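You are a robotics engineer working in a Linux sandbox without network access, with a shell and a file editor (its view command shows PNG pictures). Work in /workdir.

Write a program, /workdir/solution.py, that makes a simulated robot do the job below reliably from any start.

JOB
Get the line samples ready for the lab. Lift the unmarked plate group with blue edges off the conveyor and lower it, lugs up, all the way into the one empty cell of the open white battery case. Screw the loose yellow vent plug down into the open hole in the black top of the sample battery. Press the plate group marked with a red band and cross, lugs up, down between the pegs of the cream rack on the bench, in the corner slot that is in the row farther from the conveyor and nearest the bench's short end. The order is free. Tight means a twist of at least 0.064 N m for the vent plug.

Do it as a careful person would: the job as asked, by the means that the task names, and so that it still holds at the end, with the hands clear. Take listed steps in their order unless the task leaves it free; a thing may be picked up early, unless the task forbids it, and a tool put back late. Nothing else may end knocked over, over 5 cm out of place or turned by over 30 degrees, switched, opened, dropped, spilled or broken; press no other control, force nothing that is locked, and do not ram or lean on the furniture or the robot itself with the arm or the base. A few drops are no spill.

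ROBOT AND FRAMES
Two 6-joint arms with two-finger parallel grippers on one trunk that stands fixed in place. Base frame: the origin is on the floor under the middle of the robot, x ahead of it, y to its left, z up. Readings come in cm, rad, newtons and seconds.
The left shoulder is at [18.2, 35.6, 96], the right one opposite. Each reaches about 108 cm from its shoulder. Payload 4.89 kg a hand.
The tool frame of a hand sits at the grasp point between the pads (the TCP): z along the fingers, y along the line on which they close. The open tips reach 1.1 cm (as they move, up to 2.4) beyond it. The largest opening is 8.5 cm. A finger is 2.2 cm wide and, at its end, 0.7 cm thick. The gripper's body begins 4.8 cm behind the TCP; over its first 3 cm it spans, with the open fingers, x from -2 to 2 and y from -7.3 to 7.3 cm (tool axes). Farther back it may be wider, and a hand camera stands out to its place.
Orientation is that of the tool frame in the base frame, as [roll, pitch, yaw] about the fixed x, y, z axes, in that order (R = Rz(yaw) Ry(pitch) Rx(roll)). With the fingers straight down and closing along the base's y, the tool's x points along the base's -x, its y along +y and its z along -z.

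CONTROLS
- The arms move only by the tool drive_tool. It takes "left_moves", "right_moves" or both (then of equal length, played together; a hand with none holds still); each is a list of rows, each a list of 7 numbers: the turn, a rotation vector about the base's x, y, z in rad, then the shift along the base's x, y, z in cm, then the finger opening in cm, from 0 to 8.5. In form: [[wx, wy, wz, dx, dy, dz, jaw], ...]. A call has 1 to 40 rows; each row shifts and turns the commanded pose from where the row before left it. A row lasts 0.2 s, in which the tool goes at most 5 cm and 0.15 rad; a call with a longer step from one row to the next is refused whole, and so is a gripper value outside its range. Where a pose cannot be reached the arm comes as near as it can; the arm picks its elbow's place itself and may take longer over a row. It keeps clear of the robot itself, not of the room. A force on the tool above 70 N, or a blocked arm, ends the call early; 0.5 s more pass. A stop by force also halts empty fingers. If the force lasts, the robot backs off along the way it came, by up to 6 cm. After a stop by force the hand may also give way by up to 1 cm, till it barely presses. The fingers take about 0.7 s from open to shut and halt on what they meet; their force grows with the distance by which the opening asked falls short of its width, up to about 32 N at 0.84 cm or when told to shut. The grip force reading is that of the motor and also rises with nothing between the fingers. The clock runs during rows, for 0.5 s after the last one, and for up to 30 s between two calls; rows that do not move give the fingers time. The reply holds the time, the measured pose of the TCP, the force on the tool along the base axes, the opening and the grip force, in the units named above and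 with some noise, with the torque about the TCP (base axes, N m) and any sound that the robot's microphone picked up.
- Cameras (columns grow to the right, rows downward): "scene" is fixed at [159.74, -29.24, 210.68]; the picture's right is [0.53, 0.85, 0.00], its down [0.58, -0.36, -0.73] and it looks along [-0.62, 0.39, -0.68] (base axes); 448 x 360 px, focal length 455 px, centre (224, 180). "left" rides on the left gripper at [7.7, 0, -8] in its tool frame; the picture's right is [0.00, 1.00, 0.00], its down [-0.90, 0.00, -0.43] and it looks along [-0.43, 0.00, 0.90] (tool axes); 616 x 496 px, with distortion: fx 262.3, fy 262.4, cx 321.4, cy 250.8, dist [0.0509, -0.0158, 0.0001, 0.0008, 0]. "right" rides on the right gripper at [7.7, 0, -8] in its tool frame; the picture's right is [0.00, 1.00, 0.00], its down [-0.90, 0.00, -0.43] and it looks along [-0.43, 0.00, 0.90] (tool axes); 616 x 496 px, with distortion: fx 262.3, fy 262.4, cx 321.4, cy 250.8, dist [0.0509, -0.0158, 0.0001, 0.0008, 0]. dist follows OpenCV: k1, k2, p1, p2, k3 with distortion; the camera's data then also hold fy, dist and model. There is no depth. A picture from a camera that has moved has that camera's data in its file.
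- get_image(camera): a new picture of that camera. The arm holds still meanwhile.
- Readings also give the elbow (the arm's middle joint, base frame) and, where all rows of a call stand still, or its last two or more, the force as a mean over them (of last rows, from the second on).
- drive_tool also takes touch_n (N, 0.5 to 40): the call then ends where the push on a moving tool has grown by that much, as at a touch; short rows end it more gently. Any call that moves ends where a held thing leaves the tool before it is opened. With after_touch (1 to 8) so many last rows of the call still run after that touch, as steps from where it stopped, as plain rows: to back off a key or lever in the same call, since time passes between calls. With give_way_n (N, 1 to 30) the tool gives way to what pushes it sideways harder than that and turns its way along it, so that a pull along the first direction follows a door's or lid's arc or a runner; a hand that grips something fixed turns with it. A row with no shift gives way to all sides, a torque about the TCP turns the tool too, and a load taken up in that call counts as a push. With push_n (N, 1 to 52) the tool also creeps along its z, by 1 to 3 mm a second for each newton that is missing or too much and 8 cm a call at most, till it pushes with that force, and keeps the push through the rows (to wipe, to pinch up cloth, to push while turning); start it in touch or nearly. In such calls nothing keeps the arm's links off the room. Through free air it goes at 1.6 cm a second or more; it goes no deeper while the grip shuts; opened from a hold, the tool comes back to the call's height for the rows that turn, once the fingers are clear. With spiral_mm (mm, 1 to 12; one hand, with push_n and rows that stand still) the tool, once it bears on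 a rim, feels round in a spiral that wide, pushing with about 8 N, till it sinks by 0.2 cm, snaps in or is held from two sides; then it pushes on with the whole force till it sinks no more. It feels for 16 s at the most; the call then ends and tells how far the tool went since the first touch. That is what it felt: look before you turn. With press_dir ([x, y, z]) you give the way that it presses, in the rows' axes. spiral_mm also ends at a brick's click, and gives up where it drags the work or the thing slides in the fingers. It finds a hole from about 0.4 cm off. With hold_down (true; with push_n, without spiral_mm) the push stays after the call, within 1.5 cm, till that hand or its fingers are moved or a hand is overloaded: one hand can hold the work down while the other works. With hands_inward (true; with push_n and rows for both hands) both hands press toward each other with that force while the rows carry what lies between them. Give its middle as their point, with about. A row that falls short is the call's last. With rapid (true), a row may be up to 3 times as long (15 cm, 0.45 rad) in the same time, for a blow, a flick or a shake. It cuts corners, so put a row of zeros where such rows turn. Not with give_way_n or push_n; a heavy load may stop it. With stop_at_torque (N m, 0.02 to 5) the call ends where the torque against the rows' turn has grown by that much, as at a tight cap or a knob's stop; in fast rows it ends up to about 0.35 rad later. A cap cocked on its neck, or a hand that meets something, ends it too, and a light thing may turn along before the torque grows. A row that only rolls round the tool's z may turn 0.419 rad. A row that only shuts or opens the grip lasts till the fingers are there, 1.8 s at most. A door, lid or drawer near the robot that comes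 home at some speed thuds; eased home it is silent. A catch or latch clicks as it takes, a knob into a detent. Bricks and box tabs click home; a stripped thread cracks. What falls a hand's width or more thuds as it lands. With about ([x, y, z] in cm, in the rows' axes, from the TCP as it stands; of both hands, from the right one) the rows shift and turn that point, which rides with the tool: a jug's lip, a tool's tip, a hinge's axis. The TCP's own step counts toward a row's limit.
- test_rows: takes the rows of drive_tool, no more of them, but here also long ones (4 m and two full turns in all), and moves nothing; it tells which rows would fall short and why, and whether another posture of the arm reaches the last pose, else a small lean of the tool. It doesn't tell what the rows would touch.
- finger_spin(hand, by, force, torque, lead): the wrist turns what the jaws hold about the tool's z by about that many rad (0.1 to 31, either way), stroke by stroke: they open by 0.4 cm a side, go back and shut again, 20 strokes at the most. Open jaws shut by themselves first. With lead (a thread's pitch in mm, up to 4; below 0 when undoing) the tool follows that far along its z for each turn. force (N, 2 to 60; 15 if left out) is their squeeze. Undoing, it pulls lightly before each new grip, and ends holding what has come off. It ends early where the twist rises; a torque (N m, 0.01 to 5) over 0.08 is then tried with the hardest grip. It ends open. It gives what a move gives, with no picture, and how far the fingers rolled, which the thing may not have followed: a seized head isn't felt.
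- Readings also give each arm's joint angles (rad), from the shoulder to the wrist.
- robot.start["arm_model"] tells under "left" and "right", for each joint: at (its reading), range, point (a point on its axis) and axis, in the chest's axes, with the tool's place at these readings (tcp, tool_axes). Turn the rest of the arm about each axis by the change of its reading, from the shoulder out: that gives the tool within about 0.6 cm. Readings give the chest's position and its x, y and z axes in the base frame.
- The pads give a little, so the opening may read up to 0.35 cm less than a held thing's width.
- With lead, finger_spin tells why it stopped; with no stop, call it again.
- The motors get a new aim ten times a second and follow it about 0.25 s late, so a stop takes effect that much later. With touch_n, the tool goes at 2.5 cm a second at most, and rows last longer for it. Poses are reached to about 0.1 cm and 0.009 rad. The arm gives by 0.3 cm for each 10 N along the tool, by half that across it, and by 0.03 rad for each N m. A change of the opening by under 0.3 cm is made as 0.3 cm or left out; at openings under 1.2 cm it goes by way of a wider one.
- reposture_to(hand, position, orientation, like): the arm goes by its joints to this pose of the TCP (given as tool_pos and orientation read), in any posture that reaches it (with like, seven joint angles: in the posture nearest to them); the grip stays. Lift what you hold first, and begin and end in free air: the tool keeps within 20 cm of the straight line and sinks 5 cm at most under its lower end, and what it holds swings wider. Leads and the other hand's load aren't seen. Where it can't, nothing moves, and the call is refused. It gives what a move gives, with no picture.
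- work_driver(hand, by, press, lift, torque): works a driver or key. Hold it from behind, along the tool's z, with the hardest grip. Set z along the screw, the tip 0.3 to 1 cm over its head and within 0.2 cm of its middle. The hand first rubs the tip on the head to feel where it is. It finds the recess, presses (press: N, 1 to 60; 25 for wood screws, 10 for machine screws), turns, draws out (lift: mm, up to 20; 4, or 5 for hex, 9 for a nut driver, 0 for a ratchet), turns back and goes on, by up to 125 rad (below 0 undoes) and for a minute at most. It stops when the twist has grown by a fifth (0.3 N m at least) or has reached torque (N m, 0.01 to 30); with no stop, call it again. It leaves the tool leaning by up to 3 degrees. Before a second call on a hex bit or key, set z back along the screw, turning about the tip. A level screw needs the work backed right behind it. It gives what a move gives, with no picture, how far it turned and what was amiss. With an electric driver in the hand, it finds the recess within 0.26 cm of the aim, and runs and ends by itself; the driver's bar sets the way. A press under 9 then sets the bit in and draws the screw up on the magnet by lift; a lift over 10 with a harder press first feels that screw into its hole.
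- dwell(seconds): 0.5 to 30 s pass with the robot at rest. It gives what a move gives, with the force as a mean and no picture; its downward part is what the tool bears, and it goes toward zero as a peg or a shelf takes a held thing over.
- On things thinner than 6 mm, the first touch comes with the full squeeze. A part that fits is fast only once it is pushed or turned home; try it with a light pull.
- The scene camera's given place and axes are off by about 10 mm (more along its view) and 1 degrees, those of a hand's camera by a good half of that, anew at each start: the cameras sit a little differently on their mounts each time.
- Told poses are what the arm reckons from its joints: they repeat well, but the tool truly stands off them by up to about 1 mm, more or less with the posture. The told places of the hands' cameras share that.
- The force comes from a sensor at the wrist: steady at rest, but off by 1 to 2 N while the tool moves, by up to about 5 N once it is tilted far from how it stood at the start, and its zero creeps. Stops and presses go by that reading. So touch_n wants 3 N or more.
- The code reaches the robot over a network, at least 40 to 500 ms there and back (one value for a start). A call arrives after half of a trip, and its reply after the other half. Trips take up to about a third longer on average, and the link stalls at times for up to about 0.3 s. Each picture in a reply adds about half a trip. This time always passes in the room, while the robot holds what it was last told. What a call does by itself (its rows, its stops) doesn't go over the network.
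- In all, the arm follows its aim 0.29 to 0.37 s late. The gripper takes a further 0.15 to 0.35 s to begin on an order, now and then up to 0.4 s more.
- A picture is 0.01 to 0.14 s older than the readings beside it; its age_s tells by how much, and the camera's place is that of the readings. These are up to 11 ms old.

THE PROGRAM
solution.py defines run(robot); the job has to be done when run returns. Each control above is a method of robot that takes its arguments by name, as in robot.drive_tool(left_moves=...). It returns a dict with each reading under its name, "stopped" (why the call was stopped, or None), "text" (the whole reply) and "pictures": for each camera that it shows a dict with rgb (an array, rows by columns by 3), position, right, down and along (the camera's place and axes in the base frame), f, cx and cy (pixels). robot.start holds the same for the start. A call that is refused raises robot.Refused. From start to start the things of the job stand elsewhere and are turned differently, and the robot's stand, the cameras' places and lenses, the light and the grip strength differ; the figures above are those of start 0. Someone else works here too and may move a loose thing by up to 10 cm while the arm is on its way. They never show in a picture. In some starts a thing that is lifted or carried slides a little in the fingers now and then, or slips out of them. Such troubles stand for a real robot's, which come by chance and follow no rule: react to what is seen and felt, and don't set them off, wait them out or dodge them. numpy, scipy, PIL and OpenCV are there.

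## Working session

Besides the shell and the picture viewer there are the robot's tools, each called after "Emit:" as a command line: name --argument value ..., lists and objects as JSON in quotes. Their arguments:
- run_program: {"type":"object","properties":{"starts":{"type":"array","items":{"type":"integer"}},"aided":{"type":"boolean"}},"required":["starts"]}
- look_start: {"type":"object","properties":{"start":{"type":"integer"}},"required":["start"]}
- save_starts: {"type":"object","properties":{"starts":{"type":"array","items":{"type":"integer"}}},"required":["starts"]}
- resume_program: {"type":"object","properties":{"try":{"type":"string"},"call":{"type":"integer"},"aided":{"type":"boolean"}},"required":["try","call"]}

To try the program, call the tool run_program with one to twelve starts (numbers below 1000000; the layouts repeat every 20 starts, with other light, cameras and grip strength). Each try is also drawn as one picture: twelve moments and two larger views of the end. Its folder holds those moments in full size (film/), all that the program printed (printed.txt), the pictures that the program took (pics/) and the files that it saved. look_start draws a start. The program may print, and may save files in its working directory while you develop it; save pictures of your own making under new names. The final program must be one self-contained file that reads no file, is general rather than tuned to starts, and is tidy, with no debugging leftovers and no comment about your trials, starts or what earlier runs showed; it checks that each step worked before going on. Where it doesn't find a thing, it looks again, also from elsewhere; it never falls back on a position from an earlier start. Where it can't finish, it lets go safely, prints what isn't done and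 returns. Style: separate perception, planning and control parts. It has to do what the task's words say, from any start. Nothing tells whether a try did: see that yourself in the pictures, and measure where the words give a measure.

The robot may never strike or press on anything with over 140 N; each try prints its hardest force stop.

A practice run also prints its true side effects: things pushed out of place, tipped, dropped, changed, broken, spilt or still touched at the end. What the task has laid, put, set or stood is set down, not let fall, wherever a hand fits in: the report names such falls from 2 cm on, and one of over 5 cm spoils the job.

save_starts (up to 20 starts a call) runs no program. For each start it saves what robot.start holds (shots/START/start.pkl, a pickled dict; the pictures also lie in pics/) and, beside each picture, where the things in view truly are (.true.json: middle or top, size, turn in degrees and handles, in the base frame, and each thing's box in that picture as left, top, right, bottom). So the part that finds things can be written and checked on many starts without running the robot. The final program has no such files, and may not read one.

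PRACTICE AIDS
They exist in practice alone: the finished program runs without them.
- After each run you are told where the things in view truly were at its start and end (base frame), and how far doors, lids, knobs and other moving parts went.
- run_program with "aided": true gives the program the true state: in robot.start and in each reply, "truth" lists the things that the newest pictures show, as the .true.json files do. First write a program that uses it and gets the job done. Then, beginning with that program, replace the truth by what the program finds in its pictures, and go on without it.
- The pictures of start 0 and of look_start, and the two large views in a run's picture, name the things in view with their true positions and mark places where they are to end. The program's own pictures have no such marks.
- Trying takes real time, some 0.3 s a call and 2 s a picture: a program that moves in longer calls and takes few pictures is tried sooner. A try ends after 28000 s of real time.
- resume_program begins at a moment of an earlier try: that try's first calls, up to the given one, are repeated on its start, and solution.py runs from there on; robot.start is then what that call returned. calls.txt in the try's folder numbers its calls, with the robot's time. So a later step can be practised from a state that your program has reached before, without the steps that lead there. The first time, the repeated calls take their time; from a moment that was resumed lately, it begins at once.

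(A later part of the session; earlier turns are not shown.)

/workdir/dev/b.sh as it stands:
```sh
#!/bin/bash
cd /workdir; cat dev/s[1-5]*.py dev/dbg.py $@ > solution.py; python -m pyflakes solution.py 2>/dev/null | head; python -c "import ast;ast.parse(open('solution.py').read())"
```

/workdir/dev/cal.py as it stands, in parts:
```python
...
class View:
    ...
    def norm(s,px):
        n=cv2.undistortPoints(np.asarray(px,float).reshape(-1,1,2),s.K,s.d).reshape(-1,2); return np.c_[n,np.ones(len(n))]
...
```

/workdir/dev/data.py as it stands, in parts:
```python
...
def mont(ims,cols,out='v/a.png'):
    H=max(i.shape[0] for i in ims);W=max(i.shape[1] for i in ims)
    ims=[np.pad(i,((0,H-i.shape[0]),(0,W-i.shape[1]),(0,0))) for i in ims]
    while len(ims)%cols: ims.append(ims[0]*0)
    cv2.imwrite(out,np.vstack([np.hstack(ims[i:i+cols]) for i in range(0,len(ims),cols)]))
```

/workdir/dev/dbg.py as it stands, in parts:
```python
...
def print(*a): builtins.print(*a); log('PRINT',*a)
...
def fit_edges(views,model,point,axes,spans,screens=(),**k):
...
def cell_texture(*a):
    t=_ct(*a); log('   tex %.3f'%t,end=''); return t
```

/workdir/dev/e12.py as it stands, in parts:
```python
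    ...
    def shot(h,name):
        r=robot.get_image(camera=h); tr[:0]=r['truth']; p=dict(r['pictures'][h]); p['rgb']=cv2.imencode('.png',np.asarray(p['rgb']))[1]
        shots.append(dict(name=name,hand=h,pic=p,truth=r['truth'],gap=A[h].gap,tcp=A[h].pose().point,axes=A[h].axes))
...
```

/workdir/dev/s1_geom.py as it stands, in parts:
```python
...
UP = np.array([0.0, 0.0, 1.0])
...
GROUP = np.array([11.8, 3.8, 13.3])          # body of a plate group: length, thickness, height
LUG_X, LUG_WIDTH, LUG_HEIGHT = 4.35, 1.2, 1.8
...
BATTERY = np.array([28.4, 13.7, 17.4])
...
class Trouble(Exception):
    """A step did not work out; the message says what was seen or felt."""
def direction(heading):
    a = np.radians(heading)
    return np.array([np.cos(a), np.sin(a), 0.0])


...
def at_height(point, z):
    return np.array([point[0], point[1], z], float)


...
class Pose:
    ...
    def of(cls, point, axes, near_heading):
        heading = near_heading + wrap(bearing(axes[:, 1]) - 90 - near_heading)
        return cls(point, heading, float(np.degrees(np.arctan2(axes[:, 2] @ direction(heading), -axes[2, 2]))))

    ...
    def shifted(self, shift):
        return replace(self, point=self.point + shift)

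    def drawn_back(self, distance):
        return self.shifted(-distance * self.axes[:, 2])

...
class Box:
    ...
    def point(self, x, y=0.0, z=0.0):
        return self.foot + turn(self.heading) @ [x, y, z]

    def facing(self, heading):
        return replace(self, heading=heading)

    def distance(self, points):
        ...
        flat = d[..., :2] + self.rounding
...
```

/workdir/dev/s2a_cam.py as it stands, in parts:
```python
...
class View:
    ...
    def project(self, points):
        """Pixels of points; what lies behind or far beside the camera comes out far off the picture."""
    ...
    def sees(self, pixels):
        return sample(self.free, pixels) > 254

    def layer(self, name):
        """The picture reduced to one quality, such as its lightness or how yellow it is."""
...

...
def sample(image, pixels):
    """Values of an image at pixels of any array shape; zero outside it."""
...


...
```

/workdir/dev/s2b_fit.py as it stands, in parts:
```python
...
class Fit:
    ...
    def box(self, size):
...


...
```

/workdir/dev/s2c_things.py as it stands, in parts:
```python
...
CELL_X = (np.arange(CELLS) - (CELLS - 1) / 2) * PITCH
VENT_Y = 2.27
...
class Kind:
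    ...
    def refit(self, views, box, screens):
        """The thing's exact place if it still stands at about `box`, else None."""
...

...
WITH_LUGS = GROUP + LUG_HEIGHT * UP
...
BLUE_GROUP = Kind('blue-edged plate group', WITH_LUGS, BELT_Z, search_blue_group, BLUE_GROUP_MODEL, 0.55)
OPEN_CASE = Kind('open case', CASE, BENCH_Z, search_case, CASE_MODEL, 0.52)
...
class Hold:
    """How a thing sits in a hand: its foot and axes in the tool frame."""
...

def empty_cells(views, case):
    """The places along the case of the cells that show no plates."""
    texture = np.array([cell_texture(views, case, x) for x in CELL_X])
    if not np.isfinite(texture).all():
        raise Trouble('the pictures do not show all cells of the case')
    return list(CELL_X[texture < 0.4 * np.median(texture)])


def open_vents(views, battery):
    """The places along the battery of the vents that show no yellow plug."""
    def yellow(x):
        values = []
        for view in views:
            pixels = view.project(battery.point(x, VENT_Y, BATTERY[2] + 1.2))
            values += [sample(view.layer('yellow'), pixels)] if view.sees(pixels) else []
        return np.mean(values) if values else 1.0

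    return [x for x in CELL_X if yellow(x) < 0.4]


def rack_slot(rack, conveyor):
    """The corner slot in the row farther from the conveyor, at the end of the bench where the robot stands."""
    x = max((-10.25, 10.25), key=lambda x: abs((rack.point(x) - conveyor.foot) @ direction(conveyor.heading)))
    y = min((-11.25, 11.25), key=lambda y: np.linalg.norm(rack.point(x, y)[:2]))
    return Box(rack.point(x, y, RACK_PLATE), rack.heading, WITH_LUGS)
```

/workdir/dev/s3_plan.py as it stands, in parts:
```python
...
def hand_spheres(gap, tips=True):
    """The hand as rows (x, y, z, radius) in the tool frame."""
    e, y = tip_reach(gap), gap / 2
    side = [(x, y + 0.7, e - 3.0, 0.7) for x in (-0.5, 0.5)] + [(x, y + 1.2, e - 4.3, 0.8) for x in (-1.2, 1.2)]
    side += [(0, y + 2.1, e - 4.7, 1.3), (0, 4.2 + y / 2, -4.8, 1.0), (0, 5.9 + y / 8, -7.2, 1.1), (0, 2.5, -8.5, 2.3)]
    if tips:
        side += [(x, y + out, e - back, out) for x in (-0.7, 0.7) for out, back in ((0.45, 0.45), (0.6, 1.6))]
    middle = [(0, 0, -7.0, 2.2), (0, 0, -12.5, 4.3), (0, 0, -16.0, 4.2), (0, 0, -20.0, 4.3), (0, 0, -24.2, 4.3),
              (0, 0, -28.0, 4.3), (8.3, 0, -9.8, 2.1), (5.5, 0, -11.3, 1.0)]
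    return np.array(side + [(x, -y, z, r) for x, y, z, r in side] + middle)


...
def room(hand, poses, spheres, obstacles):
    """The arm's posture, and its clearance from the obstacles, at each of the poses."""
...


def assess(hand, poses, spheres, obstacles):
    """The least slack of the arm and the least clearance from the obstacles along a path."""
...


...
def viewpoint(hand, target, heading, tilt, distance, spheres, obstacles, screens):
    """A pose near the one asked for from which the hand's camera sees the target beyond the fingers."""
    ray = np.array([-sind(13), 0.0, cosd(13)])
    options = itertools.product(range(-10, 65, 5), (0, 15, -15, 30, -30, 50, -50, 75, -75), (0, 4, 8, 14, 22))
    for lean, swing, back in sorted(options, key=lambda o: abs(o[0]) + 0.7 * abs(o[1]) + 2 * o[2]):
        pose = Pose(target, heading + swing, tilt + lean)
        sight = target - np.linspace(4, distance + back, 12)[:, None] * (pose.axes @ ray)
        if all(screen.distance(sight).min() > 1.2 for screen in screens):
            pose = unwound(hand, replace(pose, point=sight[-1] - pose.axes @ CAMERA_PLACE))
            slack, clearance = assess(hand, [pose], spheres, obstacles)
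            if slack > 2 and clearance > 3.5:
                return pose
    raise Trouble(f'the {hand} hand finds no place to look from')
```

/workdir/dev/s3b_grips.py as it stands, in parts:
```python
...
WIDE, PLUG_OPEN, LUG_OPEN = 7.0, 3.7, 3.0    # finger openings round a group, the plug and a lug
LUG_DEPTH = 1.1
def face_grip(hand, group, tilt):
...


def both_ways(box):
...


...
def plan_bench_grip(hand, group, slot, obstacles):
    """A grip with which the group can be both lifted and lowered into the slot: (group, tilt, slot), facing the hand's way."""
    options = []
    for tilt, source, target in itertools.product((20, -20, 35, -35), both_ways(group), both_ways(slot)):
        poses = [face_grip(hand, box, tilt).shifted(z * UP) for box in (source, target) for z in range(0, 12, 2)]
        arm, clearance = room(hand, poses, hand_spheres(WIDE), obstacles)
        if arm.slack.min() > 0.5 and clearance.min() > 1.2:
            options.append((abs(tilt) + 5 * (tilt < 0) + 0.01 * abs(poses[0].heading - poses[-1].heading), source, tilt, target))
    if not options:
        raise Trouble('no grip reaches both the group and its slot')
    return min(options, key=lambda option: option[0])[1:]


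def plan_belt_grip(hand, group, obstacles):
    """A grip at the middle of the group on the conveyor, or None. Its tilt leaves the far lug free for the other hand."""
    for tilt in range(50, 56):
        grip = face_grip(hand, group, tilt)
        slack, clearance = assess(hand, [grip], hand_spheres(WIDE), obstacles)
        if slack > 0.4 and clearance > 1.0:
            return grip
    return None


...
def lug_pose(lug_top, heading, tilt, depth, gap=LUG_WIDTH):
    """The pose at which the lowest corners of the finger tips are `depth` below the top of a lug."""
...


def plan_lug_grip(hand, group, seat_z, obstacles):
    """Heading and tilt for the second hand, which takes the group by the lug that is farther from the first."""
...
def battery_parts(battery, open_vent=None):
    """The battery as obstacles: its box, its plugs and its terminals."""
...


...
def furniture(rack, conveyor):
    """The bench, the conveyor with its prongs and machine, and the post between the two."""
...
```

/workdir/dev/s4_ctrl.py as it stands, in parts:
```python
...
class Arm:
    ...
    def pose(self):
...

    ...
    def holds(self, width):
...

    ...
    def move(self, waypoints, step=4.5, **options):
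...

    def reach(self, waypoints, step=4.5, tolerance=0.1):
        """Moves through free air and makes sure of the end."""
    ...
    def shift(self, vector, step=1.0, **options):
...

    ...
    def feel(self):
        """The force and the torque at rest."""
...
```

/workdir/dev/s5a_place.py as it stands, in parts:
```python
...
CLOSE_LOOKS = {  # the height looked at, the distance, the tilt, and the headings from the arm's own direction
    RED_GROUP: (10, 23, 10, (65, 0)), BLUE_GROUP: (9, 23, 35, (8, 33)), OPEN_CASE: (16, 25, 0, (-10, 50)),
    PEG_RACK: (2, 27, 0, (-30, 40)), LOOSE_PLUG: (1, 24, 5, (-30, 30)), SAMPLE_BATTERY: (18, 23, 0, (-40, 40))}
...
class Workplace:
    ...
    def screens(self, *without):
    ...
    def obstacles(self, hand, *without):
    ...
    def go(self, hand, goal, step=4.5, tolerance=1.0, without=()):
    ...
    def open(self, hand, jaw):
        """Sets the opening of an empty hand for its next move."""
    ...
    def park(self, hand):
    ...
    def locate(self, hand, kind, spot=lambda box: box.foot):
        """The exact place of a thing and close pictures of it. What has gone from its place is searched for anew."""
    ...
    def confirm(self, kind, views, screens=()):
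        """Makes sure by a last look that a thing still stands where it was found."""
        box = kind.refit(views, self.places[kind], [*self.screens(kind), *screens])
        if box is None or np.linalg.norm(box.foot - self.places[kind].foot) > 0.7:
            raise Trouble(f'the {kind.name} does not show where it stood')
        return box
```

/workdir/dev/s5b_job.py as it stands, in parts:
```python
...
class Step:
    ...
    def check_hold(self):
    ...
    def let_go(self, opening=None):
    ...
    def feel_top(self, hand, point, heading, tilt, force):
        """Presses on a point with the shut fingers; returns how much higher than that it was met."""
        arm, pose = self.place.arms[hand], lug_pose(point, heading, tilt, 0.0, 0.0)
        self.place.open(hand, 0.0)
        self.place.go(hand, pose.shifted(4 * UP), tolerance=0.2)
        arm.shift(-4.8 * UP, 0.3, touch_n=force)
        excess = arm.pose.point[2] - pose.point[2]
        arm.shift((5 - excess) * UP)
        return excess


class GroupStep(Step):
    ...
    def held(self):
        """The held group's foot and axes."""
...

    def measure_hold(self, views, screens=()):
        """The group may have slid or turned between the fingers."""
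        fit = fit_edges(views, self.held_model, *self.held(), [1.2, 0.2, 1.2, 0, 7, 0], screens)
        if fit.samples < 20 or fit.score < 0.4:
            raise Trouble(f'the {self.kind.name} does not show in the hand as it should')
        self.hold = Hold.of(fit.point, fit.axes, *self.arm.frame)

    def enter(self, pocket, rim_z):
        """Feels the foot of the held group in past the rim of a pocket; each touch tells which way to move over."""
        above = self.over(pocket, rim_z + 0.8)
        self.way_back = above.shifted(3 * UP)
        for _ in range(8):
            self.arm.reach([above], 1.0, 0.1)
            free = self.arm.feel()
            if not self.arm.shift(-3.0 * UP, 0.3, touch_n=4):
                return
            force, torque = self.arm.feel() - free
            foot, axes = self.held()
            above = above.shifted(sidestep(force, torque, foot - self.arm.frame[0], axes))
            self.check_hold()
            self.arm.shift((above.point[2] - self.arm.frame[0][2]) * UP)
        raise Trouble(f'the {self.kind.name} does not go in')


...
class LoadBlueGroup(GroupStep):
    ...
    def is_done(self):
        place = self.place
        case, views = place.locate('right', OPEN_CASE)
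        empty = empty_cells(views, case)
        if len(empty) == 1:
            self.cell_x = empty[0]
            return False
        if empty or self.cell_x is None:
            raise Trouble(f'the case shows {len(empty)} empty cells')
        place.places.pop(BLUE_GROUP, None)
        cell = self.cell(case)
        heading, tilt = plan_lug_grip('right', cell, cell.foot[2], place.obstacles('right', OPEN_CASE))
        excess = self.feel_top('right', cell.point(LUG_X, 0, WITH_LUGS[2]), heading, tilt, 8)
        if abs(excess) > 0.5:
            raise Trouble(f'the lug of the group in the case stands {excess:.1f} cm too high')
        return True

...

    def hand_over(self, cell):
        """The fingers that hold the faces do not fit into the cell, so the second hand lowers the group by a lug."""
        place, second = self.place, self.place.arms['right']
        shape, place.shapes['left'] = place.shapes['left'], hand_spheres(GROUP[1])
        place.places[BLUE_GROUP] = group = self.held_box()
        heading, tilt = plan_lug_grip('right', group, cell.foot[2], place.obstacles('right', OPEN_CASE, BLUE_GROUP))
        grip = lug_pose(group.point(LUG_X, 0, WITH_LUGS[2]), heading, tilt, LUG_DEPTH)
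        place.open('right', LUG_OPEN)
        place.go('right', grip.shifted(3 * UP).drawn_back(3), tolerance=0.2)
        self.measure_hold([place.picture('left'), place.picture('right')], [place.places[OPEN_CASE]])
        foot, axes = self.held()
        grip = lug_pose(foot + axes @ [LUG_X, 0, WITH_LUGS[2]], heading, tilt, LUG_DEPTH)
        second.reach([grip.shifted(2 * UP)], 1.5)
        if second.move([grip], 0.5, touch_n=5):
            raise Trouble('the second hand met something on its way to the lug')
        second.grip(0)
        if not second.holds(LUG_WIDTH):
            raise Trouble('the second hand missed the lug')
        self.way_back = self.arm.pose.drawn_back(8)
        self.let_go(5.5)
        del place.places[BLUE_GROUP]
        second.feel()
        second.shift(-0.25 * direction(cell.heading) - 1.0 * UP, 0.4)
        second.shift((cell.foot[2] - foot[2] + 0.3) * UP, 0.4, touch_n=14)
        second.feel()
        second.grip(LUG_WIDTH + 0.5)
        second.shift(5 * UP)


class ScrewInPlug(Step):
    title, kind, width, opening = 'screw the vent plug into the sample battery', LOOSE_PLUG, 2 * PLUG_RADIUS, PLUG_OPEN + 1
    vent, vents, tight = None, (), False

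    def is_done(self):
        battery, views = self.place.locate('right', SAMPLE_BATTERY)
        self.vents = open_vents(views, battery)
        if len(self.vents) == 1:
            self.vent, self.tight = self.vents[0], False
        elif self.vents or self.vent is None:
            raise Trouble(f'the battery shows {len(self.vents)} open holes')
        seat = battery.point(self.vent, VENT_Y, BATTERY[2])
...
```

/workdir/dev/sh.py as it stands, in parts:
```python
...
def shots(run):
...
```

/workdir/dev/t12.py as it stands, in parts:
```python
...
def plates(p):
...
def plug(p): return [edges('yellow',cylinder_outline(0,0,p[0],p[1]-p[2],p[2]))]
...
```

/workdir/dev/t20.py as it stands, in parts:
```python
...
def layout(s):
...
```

```bash
cd /workdir; sed 's/  */ /g' runs/022_start12/log.txt | cut -c1-150 | grep '^#'; ls runs/022_start12/pics; python - <<'E'
import cv2,glob,numpy as np
f=sorted(glob.glob('/workdir/runs/022_start12/pics/*.png')); ims=[cv2.imread(x) for x in f[-2:]]
ims=[cv2.resize(i,(616,496)) if i.shape[1]>500 else cv2.resize(i[40:260,60:333],(616,496),interpolation=cv2.INTER_CUBIC) for i in ims]
cv2.imwrite('/workdir/v/a.png',np.hstack(ims))
E
```

```text
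#1 134 r move [66.52 -8.49 97.2 ] 59/5.1 F [ 0.3 -0.2 0.9] T [ 0.07 0.05 -0.01] g 4.68 0.1 {'touch_n': 6} TOUCH
#2 136 r move [66.51 -8.49 98.62] 59/5.0 F [ 0.1 0.2 -0.3] T [-0.04 0.03 -0.02] g 4.68 0.0 
#3 138 r move [66.51 -8.5 97.23] 59/4.6 F [ 0.8 -0.4 1.5] T [0.09 0.11 0. ] g 4.68 0.1 {'touch_n': 6} TOUCH
#4 139 r move [66.48 -8.5 98.69] 59/5.1 F [-0.1 -0.4 0. ] T [ 0.07 0.01 -0.01] g 4.68 0.1 
#5 141 r move [66.56 -8.45 97.12] 59/5.0 F [ 1.7 -1.7 -1.6] T [ 0.16 0.17 -0.09] g 4.68 0.0 {'touch_n': 6} TOUCH
#6 142 r move [66.43 -8.57 98.72] 59/4.7 F [ 0. -0.2 -0.1] T [0.04 0.03 0. ] g 4.68 0.1 
#7 144 r move [66.54 -8.48 97.23] 59/4.8 F [ 0. -0.5 2. ] T [0.11 0.01 0.02] g 4.68 0.1 {'touch_n': 4} TOUCH
#8 145 r move [66.45 -8.51 98.64] 59/5.0 F [ 0.1 -0.2 0.7] T [0.04 0.02 0. ] g 4.68 0.2 
#9 147 r move [66.51 -8.47 95.7 ] 59/5.0 F [ 0.9 -1.7 1.6] T [ 0.23 0.07 -0.04] g 4.68 0.0 {'touch_n': 10} 
#10 148 r move [66.49 -8.45 98.61] 59/4.8 F [ 0.2 -0.1 0.2] T [0.01 0.05 0. ] g 4.68 0.0 
080_right.json
080_right.png
083_scene.json
083_scene.png
084_right.json
084_right.png
```

View /workdir/v/a.png

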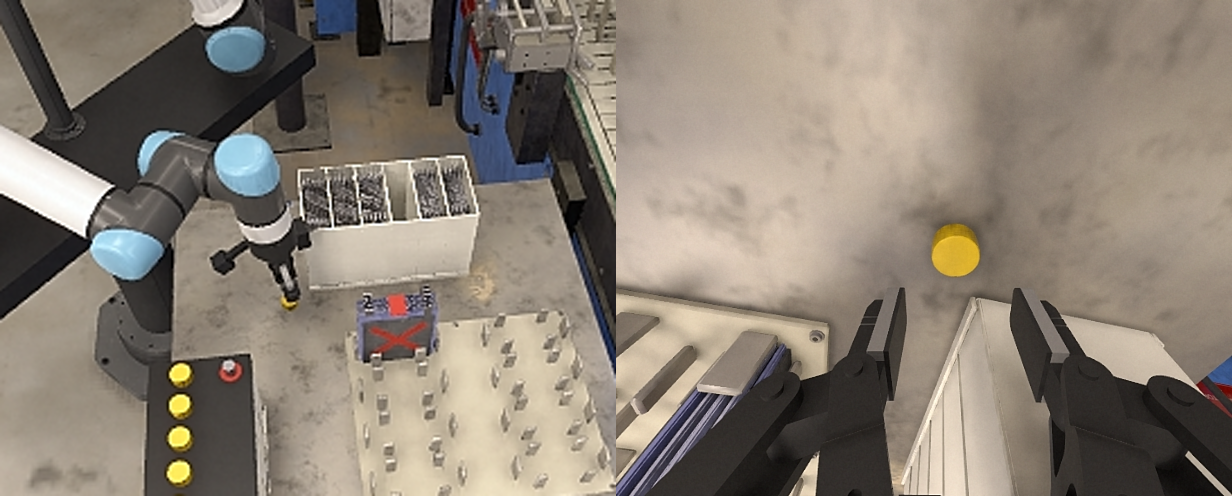

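```bash
cd /workdir; cat > dev/t28.py <<'E'
exec(open('dev/sh.py').read().split("if __name__=='__main__':\n    V_")[0])
def wire(im,v,M,p,R,c,h,rot,col):
    Q=Rotation.from_euler('y',rot,degrees=True).as_matrix(); C=np.array(list(itertools.product((-1,1),repeat=3)))
    px=v.project(p+((C*h)@Q.T+c)@R.T); px=np.c_[px,np.ones(8)]@M.T
    for i,j in itertools.combinations(range(8),2):
        if np.abs(C[i]-C[j]).sum()==2: cv2.line(im,tuple(px[i].astype(int)),tuple(px[j].astype(int)),col,1)
ims=[]
for run,ids in(('021_start12',(54,55,58)),('020_start1',(45,46))):
  V_,F=shots(run)
  for i in ids:
    v=V_[i]; p,R=v.shot['frames']['left']; c=v.project(p+R@[1,0,-10]); k=1.9; M=np.array([[k,0,240-c[0]*k],[0,k,240-c[1]*k]])
    im=cv2.warpAffine((255*(v.rgb[:,:,::-1]/255)**.55).astype(np.uint8),M,(480,480),flags=cv2.INTER_CUBIC)
    wire(im,v,M,p,R,[-4,0,-10],[1.3,2,1.8],0,(0,255,0)); wire(im,v,M,p,R,[8.4,0,-9.5],[1.5,1.5,1.3],-25,(0,0,255)); ims.append(im)
mont(ims,3)
E
python dev/t28.py
```

```text
(no output)
```

View /workdir/v/a.png

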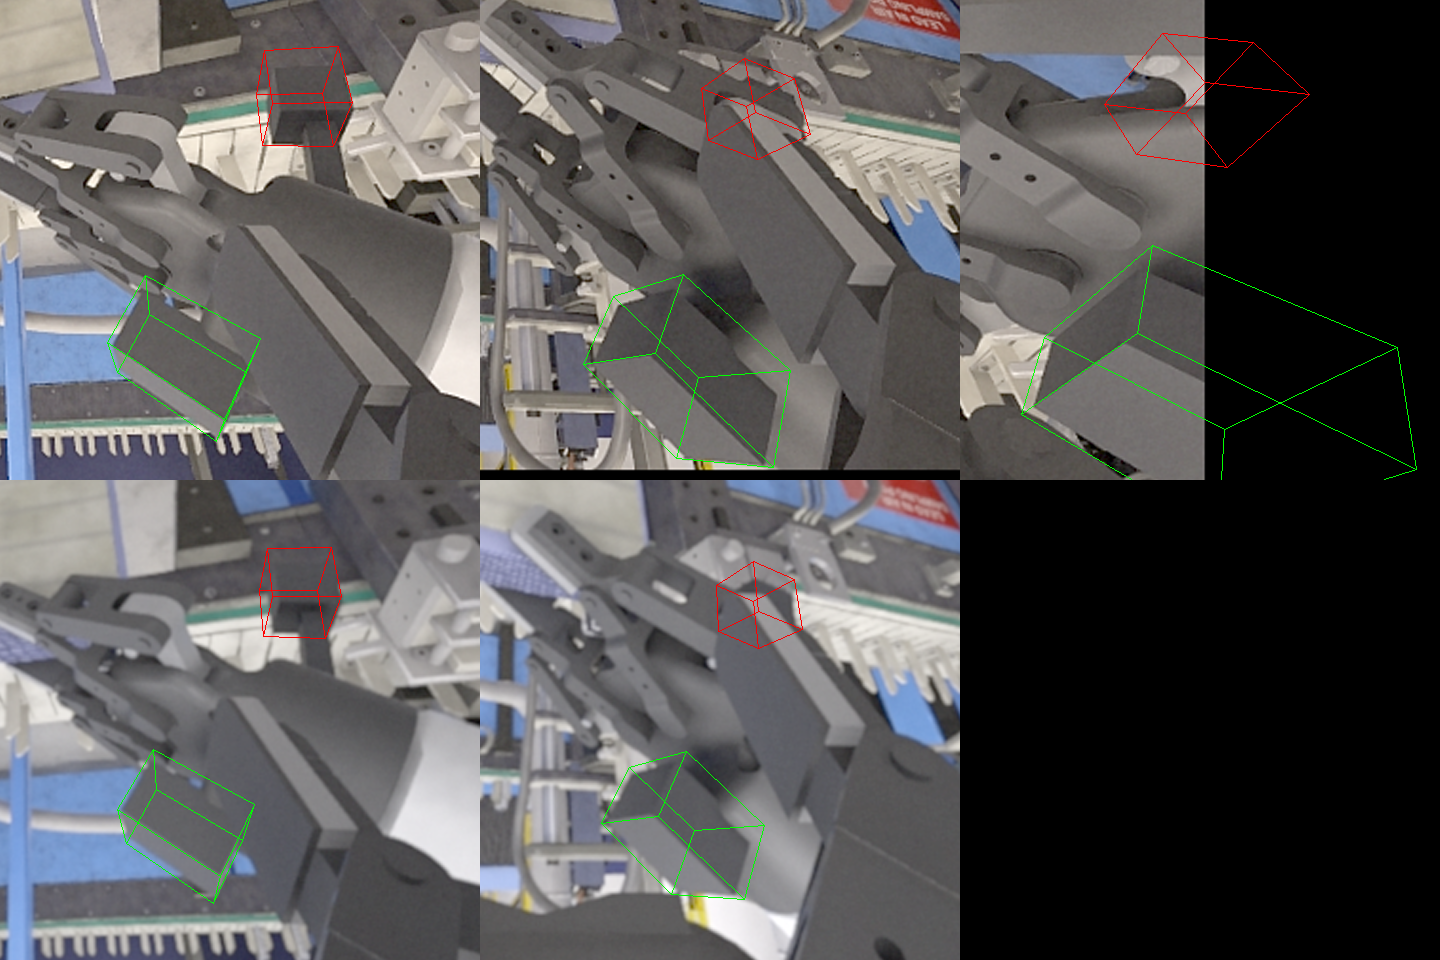

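```bash
cd /workdir; cat > dev/ed.py <<'E'
import glob
def sub(a,b):
    fs=[f for f in glob.glob('/workdir/dev/s[1-5]*.py') if a in open(f).read()]
    assert len(fs)==1 and open(fs[0]).read().count(a)==1,(fs,a)
    s=open(fs[0]).read(); open(fs[0],'w').write(s.replace(a,b))
def cut(a,z,b):
    fs=[f for f in glob.glob('/workdir/dev/s[1-5]*.py') if a in open(f).read()]
    assert len(fs)==1 and open(fs[0]).read().count(a)==1,(fs,a)
    s=open(fs[0]).read(); i=s.index(a); j=len(s) if z is None else s.index(z,i+1); open(fs[0],'w').write(s[:i]+b+s[j:])
E
python - <<'E'
exec(open('/workdir/dev/ed.py').read())
sub("(0, 2.5, -8.5, 2.3)]\n","(0, 2.5, -8.5, 2.3)]\n    side += [(-4.4, 1.15, z, 1.35) for z in (-9.2, -11.0)] + [(2.2, 1.5, -9.5, 1.6)]\n")
sub("(8.3, 0, -9.8, 2.1)","(8.3, 0, -9.5, 2.0)")
sub("""    options = itertools.product(range(-10, 65, 5)""","""    screens = [screen for screen in screens if screen.distance(target) > 1.5]
    options = itertools.product(range(-10, 65, 5)""")
cut("def open_vents(","def rack_slot",'''def open_vents(views, battery):
    """The places along the battery of the vents that show dark, without a plug."""
    def dark(x):
        pixels = [view.project(battery.point(x, VENT_Y, BATTERY[2] + 1.2)) for view in views]
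        values = [sample(view.layer('black'), pixel) for view, pixel in zip(views, pixels) if view.sees(pixel)]
        return bool(values) and np.mean(values) > 0.4

    return [x for x in CELL_X if dark(x)]


''')
cut("def empty_cells(","def open_vents",'''def empty_cells(views, case):
    """The places along the case of the cells that show no plates."""
    texture = np.array([cell_texture(views, case, x) for x in CELL_X])
    if not np.isfinite(texture).all():
        raise Trouble('the pictures do not show all cells of the case')
    return list(CELL_X[texture < 0.3 * np.median(texture)])


''')
sub("OPEN_CASE: (16, 25, 0, (-10, 50))","OPEN_CASE: (16, 24, 0, (-20, 45))")
sub("case, views = place.locate('right', OPEN_CASE)","case, views = place.locate('left', OPEN_CASE)")
sub("""        box = kind.refit(views, self.places[kind], [*self.screens(kind), *screens])
        if box is None or np.linalg.norm(box.foot - self.places[kind].foot) > 0.7:
            raise Trouble(f'the {kind.name} does not show where it stood')
        return box
""","""        box = self.places[kind]
        fit = kind.fit(views, box.foot, box.heading, [*self.screens(kind), *screens])
        if fit.score < 0.8 * kind.least_score or np.linalg.norm(fit.point - box.foot) > 0.7:
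            raise Trouble(f'the {kind.name} does not show where it stood')
        return fit.box(kind.size)
""")
cut("    def measure_hold(","    def enter(",'''    def measure_hold(self, views):
        """The group may have slid or turned between the fingers."""
        foot, axes = self.held()
        fit = max((fit_edges(views, self.held_model, foot - slide * UP, axes, [1.2, 0.2, 0.8, 0, 7, 0]) for slide in (0, 1, 2)),
                  key=lambda fit: fit.score)
        if fit.samples < 20 or fit.score < 0.45:
            raise Trouble(f'the {self.kind.name} does not show in the hand as it should')
        self.hold = Hold.of(fit.point, fit.axes, *self.arm.frame)

''')
sub("""        cell = self.cell(case)
        heading""","""        place.park('left')
        cell = self.cell(case)
        heading""")
cut("    def hand_over(","class ScrewInPlug",'''    def hand_over(self, cell):
        """The fingers that hold the faces do not fit into the cell, so the second hand lowers the group by a lug."""
        place, second = self.place, self.place.arms['right']
        height = self.take_lug(cell)
        self.way_back = self.arm.pose.drawn_back(8)
        self.let_go(5.5)
        place.places.pop(BLUE_GROUP)
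        second.feel()
        second.shift(-0.25 * direction(cell.heading) - 1.0 * UP, 0.4)
        second.shift((0.3 - height) * UP, 0.4, touch_n=14)
        second.feel()
        second.grip(LUG_WIDTH + 0.5)
        second.shift(5 * UP)

    def take_lug(self, cell):
        """The second hand feels for the top of the free lug and grips it; returns how high the group hangs."""
        place, second = self.place, self.place.arms['right']
        place.shapes['left'] = hand_spheres(GROUP[1])
        place.places[BLUE_GROUP] = group = replace(cell, foot=at_height(cell.foot, self.held()[0][2]))
        heading, tilt = plan_lug_grip('right', group, cell.foot[2], place.obstacles('right', OPEN_CASE, BLUE_GROUP))
        lug = group.point(LUG_X, 0, WITH_LUGS[2])
        for _ in range(3):
            lug = lug + self.feel_top('right', lug, heading, tilt, 3) * UP
            self.check_hold()
            grip = lug_pose(lug, heading, tilt, LUG_DEPTH)
            place.open('right', LUG_OPEN)
            second.reach([grip.shifted(2 * UP)], 1.0)
            if not second.move([grip], 0.4, touch_n=5):
                second.grip(0)
                if second.holds(LUG_WIDTH):
                    return lug[2] - WITH_LUGS[2] - cell.foot[2]
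                second.grip(LUG_OPEN)
            second.shift(3 * UP)
        raise Trouble('the second hand gets no hold of the lug')

    def recover(self):
        try:
            self.place.park('right')
        except Trouble as trouble:
            print(f'Getting clear: {trouble}.')
        super().recover()


''')
sub("""        self.place.go(hand, pose.shifted(4 * UP), tolerance=0.2)
        arm.shift(-4.8 * UP, 0.3, touch_n=force)
        excess = arm.pose.point[2] - pose.point[2]
        arm.shift((5 - excess) * UP)
""","""        self.place.go(hand, pose.shifted(2.5 * UP), tolerance=0.15)
        arm.shift(-4.3 * UP, 0.2, touch_n=force)
        excess = arm.pose.point[2] - pose.point[2]
        arm.shift((2.5 - excess) * UP)
""")
E
sed -i 's/Box(L\[.case.\].point(CELL_X\[3\],0,5.7)/Box(L["case"].point(CELL_X[3],0,4.2)/' dev/t20.py; python dev/t20.py | sed 's/lift \[.*\] clr//; s/np.float64//g'; dev/b.sh
```

```text
0 (45, 20, 45) t15 pick 77 42..-27 53  5.4 1.6 ((44.99999999999999), 25) 0.3s
1 (45, 20, 45) t0 pick 123 47..-22 52  5.1 1.6 ((45.00000000000001), 20) 0.3s
2 (45, 20, 45) t5 pick 53 42..-27 52  5.1 1.6 ((45.0), 25) 0.4s
3 (45, 20, 45) t0 pick 121 62..-7 50  5.7 1.6 ((45.00000000000001), 20) 0.4s
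4 no grip reaches both the group and its slot t5 pick 73 39..-30 52  5.1 1.6 ((44.99999999999999), 25) 0.4s
5 (45, 20, 45) t35 pick 23 18..-31 52  2.7 1.6 ((44.99999999999999), 30) 0.3s
6 (45, 20, 45) t5 pick 127 58..-11 50  5.2 1.6 ((45.000000000000014), 15) 0.3s
7 (45, 20, 45) t0 pick 99 39..-30 drag t56 h45 b5.5 0.7/2.5 53  3.6 1.6 ((45.00000000000001), 25) 0.5s
8 (45, 20, 45) t20 pick 111 60..-9 50  5.7 1.6 ((45.0), 15) 0.4s
9 (45, 20, 45) t25 pick 9 15..-54 drag t56 h45 b5.5 0.7/4.7 53  4.8 1.6 ((45.00000000000001), 20) 0.4s
10 (45, 20, 45) t0 pick 123 56..-13 52  5.1 1.6 ((45.00000000000001), 25) 0.3s
11 (45, 20, 45) t0 pick 123 48..-21 52  5.1 1.6 ((45.00000000000001), 20) 0.3s
12 (45, 20, 45) t15 pick 79 29..-40 drag t56 h45 b5.5 0.7/4.8 53  5.2 1.6 ((45.0), 20) 0.4s
13 (45, 20, 45) t0 pick 27 36..-33 50  5.2 1.6 ((44.99999999999999), 20) 0.3s
14 (45, 20, 45) t0 pick 123 49..-20 52  5.1 1.6 ((45.0), 20) 0.3s
15 (225, -20, 225) t20 pick 63 55..-14 52  5.1 1.6 ((45.0), 15) 0.3s
16 (45, 20, 45) t15 pick 43 31..-38 52  3.4 1.6 ((44.99999999999999), 30) 0.3s
17 (45, 20, 45) t0 pick 47 63..-6 50  5.2 1.6 ((45.0), 25) 0.3s
18 (45, 20, 45) t0 pick 89 45..-24 drag t50 h41 b5.5 0.7/1.5 drag t40 h45 b5.5 1.0/4.7 50  1.9 1.6 ((45.0), 30) 0.5s
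19 (45, 20, 45) t10 pick 57 35..-34 50  5.2 1.6 ((45.0), 25) 0.3s
```

```bash
cd /workdir; cat > dev/t26.py <<'E'
exec(open('dev/t20.py').read().split("if __name__")[0])
for s in (4,15):
    L=layout(s); F=furniture(L['rack'],L['blue']); O=F+[L['case']]+battery_parts(L['bat'])
    for tt,h in itertools.product((8,12,15,20,27,35),(45,225)):
        t=tt if h==45 else -tt
        P=[face_grip('right',L['slot'].facing(h),t).shifted(z*UP) for z in range(0,12,2)]; print(s,t,h,np.array(assess('right',P,hand_spheres(WIDE),O)),np.array(assess('right',P,hand_spheres(5.5),O)))
E
python dev/t26.py
```

```text
4 8 45 [-0.7  -0.14] [-0.7  -0.14]
4 -8 225 [-0.7   2.96] [-0.7   2.96]
4 12 45 [ 1.06 -0.75] [ 1.06 -0.75]
4 -12 225 [1.06 2.28] [1.06 2.28]
4 15 45 [ 2.37 -1.01] [ 2.37 -1.01]
4 -15 225 [2.37 1.79] [2.37 1.79]
4 20 45 [ 4.55 -1.02] [ 4.55 -1.02]
4 -20 225 [4.55 1.06] [4.55 1.06]
4 27 45 [ 7.35 -1.23] [ 7.35 -1.23]
4 -27 225 [7.35 0.2 ] [7.35 0.2 ]
4 35 45 [10.41 -2.48] [10.41 -2.48]
4 -35 225 [10.41 -0.95] [10.41 -0.95]
15 8 45 [-0.66  2.36] [-0.66  2.36]
15 -8 225 [-0.66  5.54] [-0.66  5.54]
15 12 45 [1.1  1.65] [1.1  1.65]
15 -12 225 [1.1  4.86] [1.1  4.86]
15 15 45 [2.41 1.05] [2.41 1.05]
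15 -15 225 [2.41 4.35] [2.41 4.35]
15 20 45 [ 4.59 -0.03] [ 4.59 -0.03]
15 -20 225 [4.59 3.5 ] [4.59 3.5 ]
15 27 45 [ 7.39 -1.2 ] [ 7.39 -1.2 ]
15 -27 225 [7.39 2.55] [7.39 2.55]
15 35 45 [10.45 -2.29] [10.45 -2.29]
15 -35 225 [10.45  1.52] [10.45  1.52]
```

```bash
cd /workdir; python - <<'E'
exec(open('/workdir/dev/ed.py').read())
cut("    for tilt, source, target in itertools.product((20, -20","def plan_belt_grip",'''    for tilt, source, target in itertools.product((20, -20, 15, -15, 35, -35), both_ways(group), both_ways(slot)):
        poses = [face_grip(hand, box, tilt).shifted(z * UP) for box in (source, target) for z in range(0, 12, 2)]
        arm, clearance = room(hand, poses, hand_spheres(WIDE), obstacles)
        if arm.slack.min() > 0.5 and clearance.min() > 0.3:
            merit = 10 * min(clearance.min(), 1.2) + 2 * min(arm.slack.min(), 4) - 0.3 * abs(abs(tilt) - 20) - 2 * (tilt < 0)
            options.append((merit - 0.01 * abs(poses[0].heading - poses[-1].heading), source, tilt, target))
    if not options:
        raise Trouble('no grip reaches both the group and its slot')
    return max(options, key=lambda option: option[0])[1:]


''')
E
python dev/t20.py | cut -c1-22 | paste -sd' '; dev/b.sh
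```

```text
0 (45, 20, 45) t15 pic 1 (45, 20, 45) t0 pick 2 (45, 20, 45) t5 pick 3 (45, 20, 45) t0 pick 4 (45, -20, 225) t5 pi 5 (45, 20, 45) t35 pic 6 (45, 20, 45) t5 pick 7 (45, 20, 45) t0 pick 8 (45, 20, 45) t20 pic 9 (45, 20, 45) t25 pic 10 (45, 20, 45) t0 pic 11 (45, 20, 45) t0 pic 12 (45, 20, 45) t15 pi 13 (45, 20, 45) t0 pic 14 (45, 20, 45) t0 pic 15 (225, -20, 225) t20 16 (45, 20, 45) t15 pi 17 (45, 20, 45) t0 pic 18 (45, 20, 45) t0 pic 19 (45, 20, 45) t10 pi
```

Emit:
run_program --starts '[0,1,2,3,5,6,7,8]' --aided true

```text
start 0: the program ran to its end; ended at 340 s after 154 calls; force stops 0; side effects: none; picture: runs/023_start0/film.png
truly, at the start (base frame, cm): plate group middle [107.5, 61.2, 99.5], turned 45.0 degrees; dry sample battery middle [80.9, -18.7, 99.6], turned 54.0 degrees; red-crossed plate group middle [42.5, 4.3, 97.5], turned 45.0 degrees; fourth rack slot top [82.7, 5.7, 90.8], turned 45.0 degrees; vent plug middle [70.4, -13.8, 108.2], turned 54.0 degrees; vent plug middle [74.1, -16.5, 108.2], turned 54.0 degrees; white plate group middle [60.7, 12.6, 97.9], turned 135.0 degrees; vent plug middle [62.9, 2.1, 90.8], turned 45.0 degrees; vent plug middle [77.8, -19.1, 108.2], turned 54.0 degrees; white plate group middle [63.9, 15.8, 97.9], turned 135.0 degrees
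truly, at the end (base frame, cm): plate group middle [70.3, 22.4, 97.9], turned -45.0 degrees; dry sample battery middle [80.9, -18.7, 99.6], turned 54.0 degrees; red-crossed plate group middle [82.5, 5.6, 98.3], turned 45.0 degrees; fourth rack slot top [82.7, 5.7, 90.8], turned 45.0 degrees
truly, parts that move: top bench drawer slides from 0 (shut) to 380 (open) mm: 0 at the start, 0 to 0 on the way, 0 at the end; slat belt slides from 0 (shut) to 520 (open) mm: -0 at the start, -0 to -0 on the way, -0 at the end
The job is done.

start 1: the program ran to its end; ended at 318 s after 154 calls; force stops 0; side effects: none; picture: runs/023_start1/film.png
truly, at the start (base frame, cm): plate group middle [107.5, 54.1, 99.5], turned 45.0 degrees; dry sample battery middle [70.9, -23.1, 99.6], turned 89.0 degrees; red-crossed plate group middle [43.6, -1.7, 97.5], turned 45.0 degrees; fourth rack slot top [82.7, -1.4, 90.8], turned 45.0 degrees; vent plug middle [59.5, -25.1, 108.2], turned 89.0 degrees; vent plug middle [64.1, -25.2, 108.2], turned 89.0 degrees; vent plug middle [68.6, -25.3, 108.2], turned 89.0 degrees; vent plug middle [73.2, -25.4, 108.2], turned 89.0 degrees; vent plug middle [77.7, -25.5, 108.2], turned 89.0 degrees; vent plug middle [62.9, -5.0, 90.8], turned 45.0 degrees; white plate group middle [61.7, 6.6, 97.9], turned 135.0 degrees; white plate group middle [64.9, 9.8, 97.9], turned 135.0 degrees
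truly, at the end (base frame, cm): plate group middle [71.3, 16.3, 97.9], turned -45.0 degrees; dry sample battery middle [70.9, -23.1, 99.6], turned 89.0 degrees; red-crossed plate group middle [82.7, -1.5, 98.3], turned 45.0 degrees; fourth rack slot top [82.7, -1.4, 90.8], turned 45.0 degrees; vent plug middle [59.5, -25.1, 108.2], turned 89.0 degrees; vent plug middle [64.1, -25.2, 108.2], turned 89.0 degrees; vent plug middle [68.6, -25.3, 108.2], turned 89.0 degrees; vent plug middle [73.2, -25.4, 108.2], turned 89.0 degrees
truly, parts that move: tamper foot slides from 0 (shut) to 28 (open) mm: -0 at the start, -0 to -0 on the way, -0 at the end; slat belt slides from 0 (shut) to 520 (open) mm: -0 at the start, -0 to -0 on the way, -0 at the end; top bench drawer slides from 0 (shut) to 380 (open) mm: 0 at the start, 0 to 0 on the way, 0 at the end
The job is done.

start 2: the program ran to its end; ended at 352 s after 170 calls; force stops 0; side effects: none; picture: runs/023_start2/film.png
truly, at the start (base frame, cm): plate group middle [107.5, 54.1, 99.5], turned 45.0 degrees; dry sample battery middle [93.0, -37.3, 99.6], turned -142.0 degrees; red-crossed plate group middle [48.4, -1.8, 97.5], turned 45.0 degrees; fourth rack slot top [82.7, -1.4, 90.8], turned 45.0 degrees; white plate group middle [66.6, 6.5, 97.9], turned 135.0 degrees; white plate group middle [69.8, 9.7, 97.9], turned 135.0 degrees; white plate group middle [73.0, 12.9, 97.9], turned 135.0 degrees; empty battery case middle [74.6, 14.5, 98.0], turned 135.0 degrees; vent plug middle [62.9, -5.0, 90.8], turned 45.0 degrees; white plate group middle [79.4, 19.3, 97.9], turned 135.0 degrees
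truly, at the end (base frame, cm): plate group middle [76.1, 16.2, 97.9], turned -45.0 degrees; dry sample battery middle [93.0, -37.3, 99.6], turned -142.0 degrees; red-crossed plate group middle [82.5, -1.6, 98.3], turned 45.0 degrees; fourth rack slot top [82.7, -1.4, 90.8], turned 45.0 degrees
truly, parts that move: tamper foot slides from 0 (shut) to 28 (open) mm: -0 at the start, -0 to -0 on the way, -0 at the end; slat belt slides from 0 (shut) to 520 (open) mm: -0 at the start, -0 to -0 on the way, 0 at the end; top bench drawer slides from 0 (shut) to 380 (open) mm: 0 at the start, 0 to 0 on the way, 0 at the end
Trying to press the red-marked plate group into the rack: the right hand stopped in row 9 (right hand): the held thing left the tool; the commanded pose is now the measured one.
The job is done.

start 3: the program ran to its end; ended at 379 s after 152 calls; force stops 0; side effects: none; picture: runs/023_start3/film.png
truly, at the start (base frame, cm): plate group middle [100.4, 61.2, 99.5], turned 45.0 degrees; dry sample battery middle [70.5, -19.2, 99.6], turned -105.0 degrees; red-crossed plate group middle [36.5, 5.4, 97.5], turned 45.0 degrees; fourth rack slot top [75.7, 5.6, 90.8], turned 45.0 degrees; vent plug middle [64.5, -15.3, 108.2], turned -105.0 degrees; vent plug middle [68.9, -16.5, 108.2], turned -105.0 degrees; vent plug middle [73.3, -17.7, 108.2], turned -105.0 degrees; white plate group middle [54.7, 13.6, 97.9], turned 135.0 degrees
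truly, at the end (base frame, cm): plate group middle [64.3, 23.4, 97.9], turned -45.0 degrees; dry sample battery middle [70.5, -19.2, 99.6], turned -105.0 degrees; red-crossed plate group middle [75.7, 5.7, 98.3], turned 45.0 degrees; fourth rack slot top [75.7, 5.6, 90.8], turned 45.0 degrees; vent plug middle [60.1, -14.0, 108.2], turned 76.0 degrees; vent plug middle [64.5, -15.2, 108.2], turned -105.0 degrees; vent plug middle [68.9, -16.4, 108.2], turned -105.0 degrees
truly, parts that move: top bench drawer slides from 0 (shut) to 380 (open) mm: 0 at the start, 0 to 0 on the way, 0 at the end; slat belt slides from 0 (shut) to 520 (open) mm: -0 at the start, -0 to -0 on the way, -0 at the end; tamper foot slides from 0 (shut) to 28 (open) mm: -0 at the start, -0 to -0 on the way, -0 at the end
The job is done.

start 5: the program ran to its end; ended at 414 s after 179 calls; force stops 0; side effects: none; picture: runs/023_start5/film.png
truly, at the start (base frame, cm): plate group middle [107.5, 54.1, 99.5], turned 45.0 degrees; dry sample battery middle [94.6, -35.5, 99.6], turned 54.0 degrees; red-crossed plate group middle [49.1, 3.9, 97.5], turned 45.0 degrees; fourth rack slot top [82.7, -1.4, 90.8], turned 45.0 degrees
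truly, at the end (base frame, cm): plate group middle [76.7, 21.7, 97.9], turned -45.0 degrees; dry sample battery middle [94.6, -35.5, 99.6], turned 54.0 degrees; red-crossed plate group middle [82.7, -1.4, 98.3], turned 46.0 degrees; fourth rack slot top [82.7, -1.4, 90.8], turned 45.0 degrees
truly, parts that move: tamper foot slides from 0 (shut) to 28 (open) mm: -0 at the start, -0 to -0 on the way, -0 at the end; slat belt slides from 0 (shut) to 520 (open) mm: -0 at the start, -0 to -0 on the way, -0 at the end; top bench drawer slides from 0 (shut) to 380 (open) mm: 0 at the start, 0 to 0 on the way, 0 at the end; gauge jaw slides from 27 (shut) to 0 (open) mm: 0 at the start, 0 to 0 on the way, 0 at the end
The job is done.

start 6: the program ran to its end; ended at 335 s after 152 calls; force stops 0; side effects: none; picture: runs/023_start6/film.png
truly, at the start (base frame, cm): plate group middle [104.0, 57.7, 99.5], turned 45.0 degrees; dry sample battery middle [81.0, -21.7, 99.6], turned -134.0 degrees; red-crossed plate group middle [39.7, 1.5, 97.5], turned 45.0 degrees; fourth rack slot top [79.2, 2.1, 90.8], turned 45.0 degrees; white plate group middle [57.9, 9.8, 97.9], turned 135.0 degrees; vent plug middle [59.4, -1.4, 90.8], turned 45.0 degrees; white plate group middle [61.1, 13.0, 97.9], turned 135.0 degrees; vent plug middle [77.7, -15.3, 108.2], turned -134.0 degrees
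truly, at the end (base frame, cm): plate group middle [67.4, 19.4, 97.9], turned -45.0 degrees; dry sample battery middle [81.0, -21.7, 99.6], turned -134.0 degrees; red-crossed plate group middle [79.0, 2.0, 98.3], turned 46.0 degrees; fourth rack slot top [79.2, 2.1, 90.8], turned 45.0 degrees
truly, parts that move: tamper foot slides from 0 (shut) to 28 (open) mm: -0 at the start, -0 to -0 on the way, -0 at the end; slat belt slides from 0 (shut) to 520 (open) mm: -0 at the start, -0 to -0 on the way, -0 at the end; top bench drawer slides from 0 (shut) to 380 (open) mm: 0 at the start, 0 to 0 on the way, 0 at the end
The job is done.

start 7: the program ran to its end; ended at 667 s after 295 calls; force stops 0; side effects: none; picture: runs/023_start7/film.png
truly, at the start (base frame, cm): plate group middle [111.0, 50.6, 99.5], turned 45.0 degrees; dry sample battery middle [89.9, -45.8, 99.6], turned -140.0 degrees; red-crossed plate group middle [51.6, -5.0, 97.5], turned 45.0 degrees; fourth rack slot top [86.3, -5.0, 90.8], turned 45.0 degrees
truly, at the end (base frame, cm): plate group middle [79.4, 13.0, 97.9], turned -45.0 degrees; dry sample battery middle [89.9, -45.8, 99.6], turned -140.0 degrees; red-crossed plate group middle [86.2, -5.0, 98.3], turned 45.0 degrees; fourth rack slot top [86.3, -5.0, 90.8], turned 45.0 degrees
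truly, parts that move: tamper foot slides from 0 (shut) to 28 (open) mm: -0 at the start, -0 to -0 on the way, -0 at the end; slat belt slides from 0 (shut) to 520 (open) mm: -0 at the start, -0 to -0 on the way, 0 at the end; top bench drawer slides from 0 (shut) to 380 (open) mm: 0 at the start, 0 to 0 on the way, 0 at the end
Trying to press the red-marked plate group into the rack: no free way for the right hand.
Trying to press the red-marked plate group into the rack: no free way for the right hand.
Trying to press the red-marked plate group into the rack: no free way for the right hand.
Trying to press the red-marked plate group into the rack: no free way for the right hand.
Trying to lower the blue-edged plate group into the case: the left hand stopped in row 6 (left hand): the held thing left the tool; the commanded pose is now the measured one.
The job is done.

start 8: the program ran to its end; ended at 761 s after 374 calls; force stops 0; side effects: none; picture: runs/023_start8/film.png
truly, at the start (base frame, cm): plate group middle [100.4, 61.2, 99.5], turned 45.0 degrees; dry sample battery middle [65.8, -20.5, 99.6], turned -88.0 degrees; red-crossed plate group middle [35.1, 4.0, 97.5], turned 45.0 degrees; fourth rack slot top [75.7, 5.6, 90.8], turned 45.0 degrees; vent plug middle [58.8, -18.6, 108.2], turned -88.0 degrees; vent plug middle [63.4, -18.4, 108.2], turned -88.0 degrees; vent plug middle [67.9, -18.2, 108.2], turned -88.0 degrees; vent plug middle [72.5, -18.0, 108.2], turned -88.0 degrees; vent plug middle [77.0, -17.8, 108.2], turned -88.0 degrees; vent plug middle [55.9, 2.1, 90.8], turned 45.0 degrees; white plate group middle [53.2, 12.2, 97.9], turned 135.0 degrees; white plate group middle [56.4, 15.4, 97.9], turned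 135.0 degrees
truly, at the end (base frame, cm): plate group middle [62.7, 21.8, 97.9], turned -46.0 degrees; dry sample battery middle [65.7, -20.5, 99.6], turned -88.0 degrees; red-crossed plate group middle [75.4, 5.7, 98.3], turned 45.0 degrees; fourth rack slot top [75.7, 5.6, 90.8], turned 45.0 degrees; vent plug middle [54.3, -18.8, 108.2], turned 95.0 degrees; vent plug middle [58.8, -18.6, 108.2], turned -88.0 degrees; vent plug middle [63.4, -18.4, 108.2], turned -88.0 degrees; vent plug middle [67.9, -18.2, 108.2], turned -88.0 degrees
truly, parts that move: top bench drawer slides from 0 (shut) to 380 (open) mm: 0 at the start, 0 to 0 on the way, 0 at the end; slat belt slides from 0 (shut) to 520 (open) mm: -0 at the start, -0 to -0 on the way, -0 at the end; tamper foot slides from 0 (shut) to 28 (open) mm: -0 at the start, -0 to -0 on the way, -0 at the end
Trying to press the red-marked plate group into the rack: no free way for the right hand.
Trying to press the red-marked plate group into the rack: no free way for the right hand.
Trying to press the red-marked plate group into the rack: no free way for the right hand.
Trying to press the red-marked plate group into the rack: no free way for the right hand.
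Trying to press the red-marked plate group into the rack: no free way for the right hand.
Trying to lower the blue-edged plate group into the case: the blue-edged plate group does not go in.
Not done: press the red-marked plate group into the rack.
```

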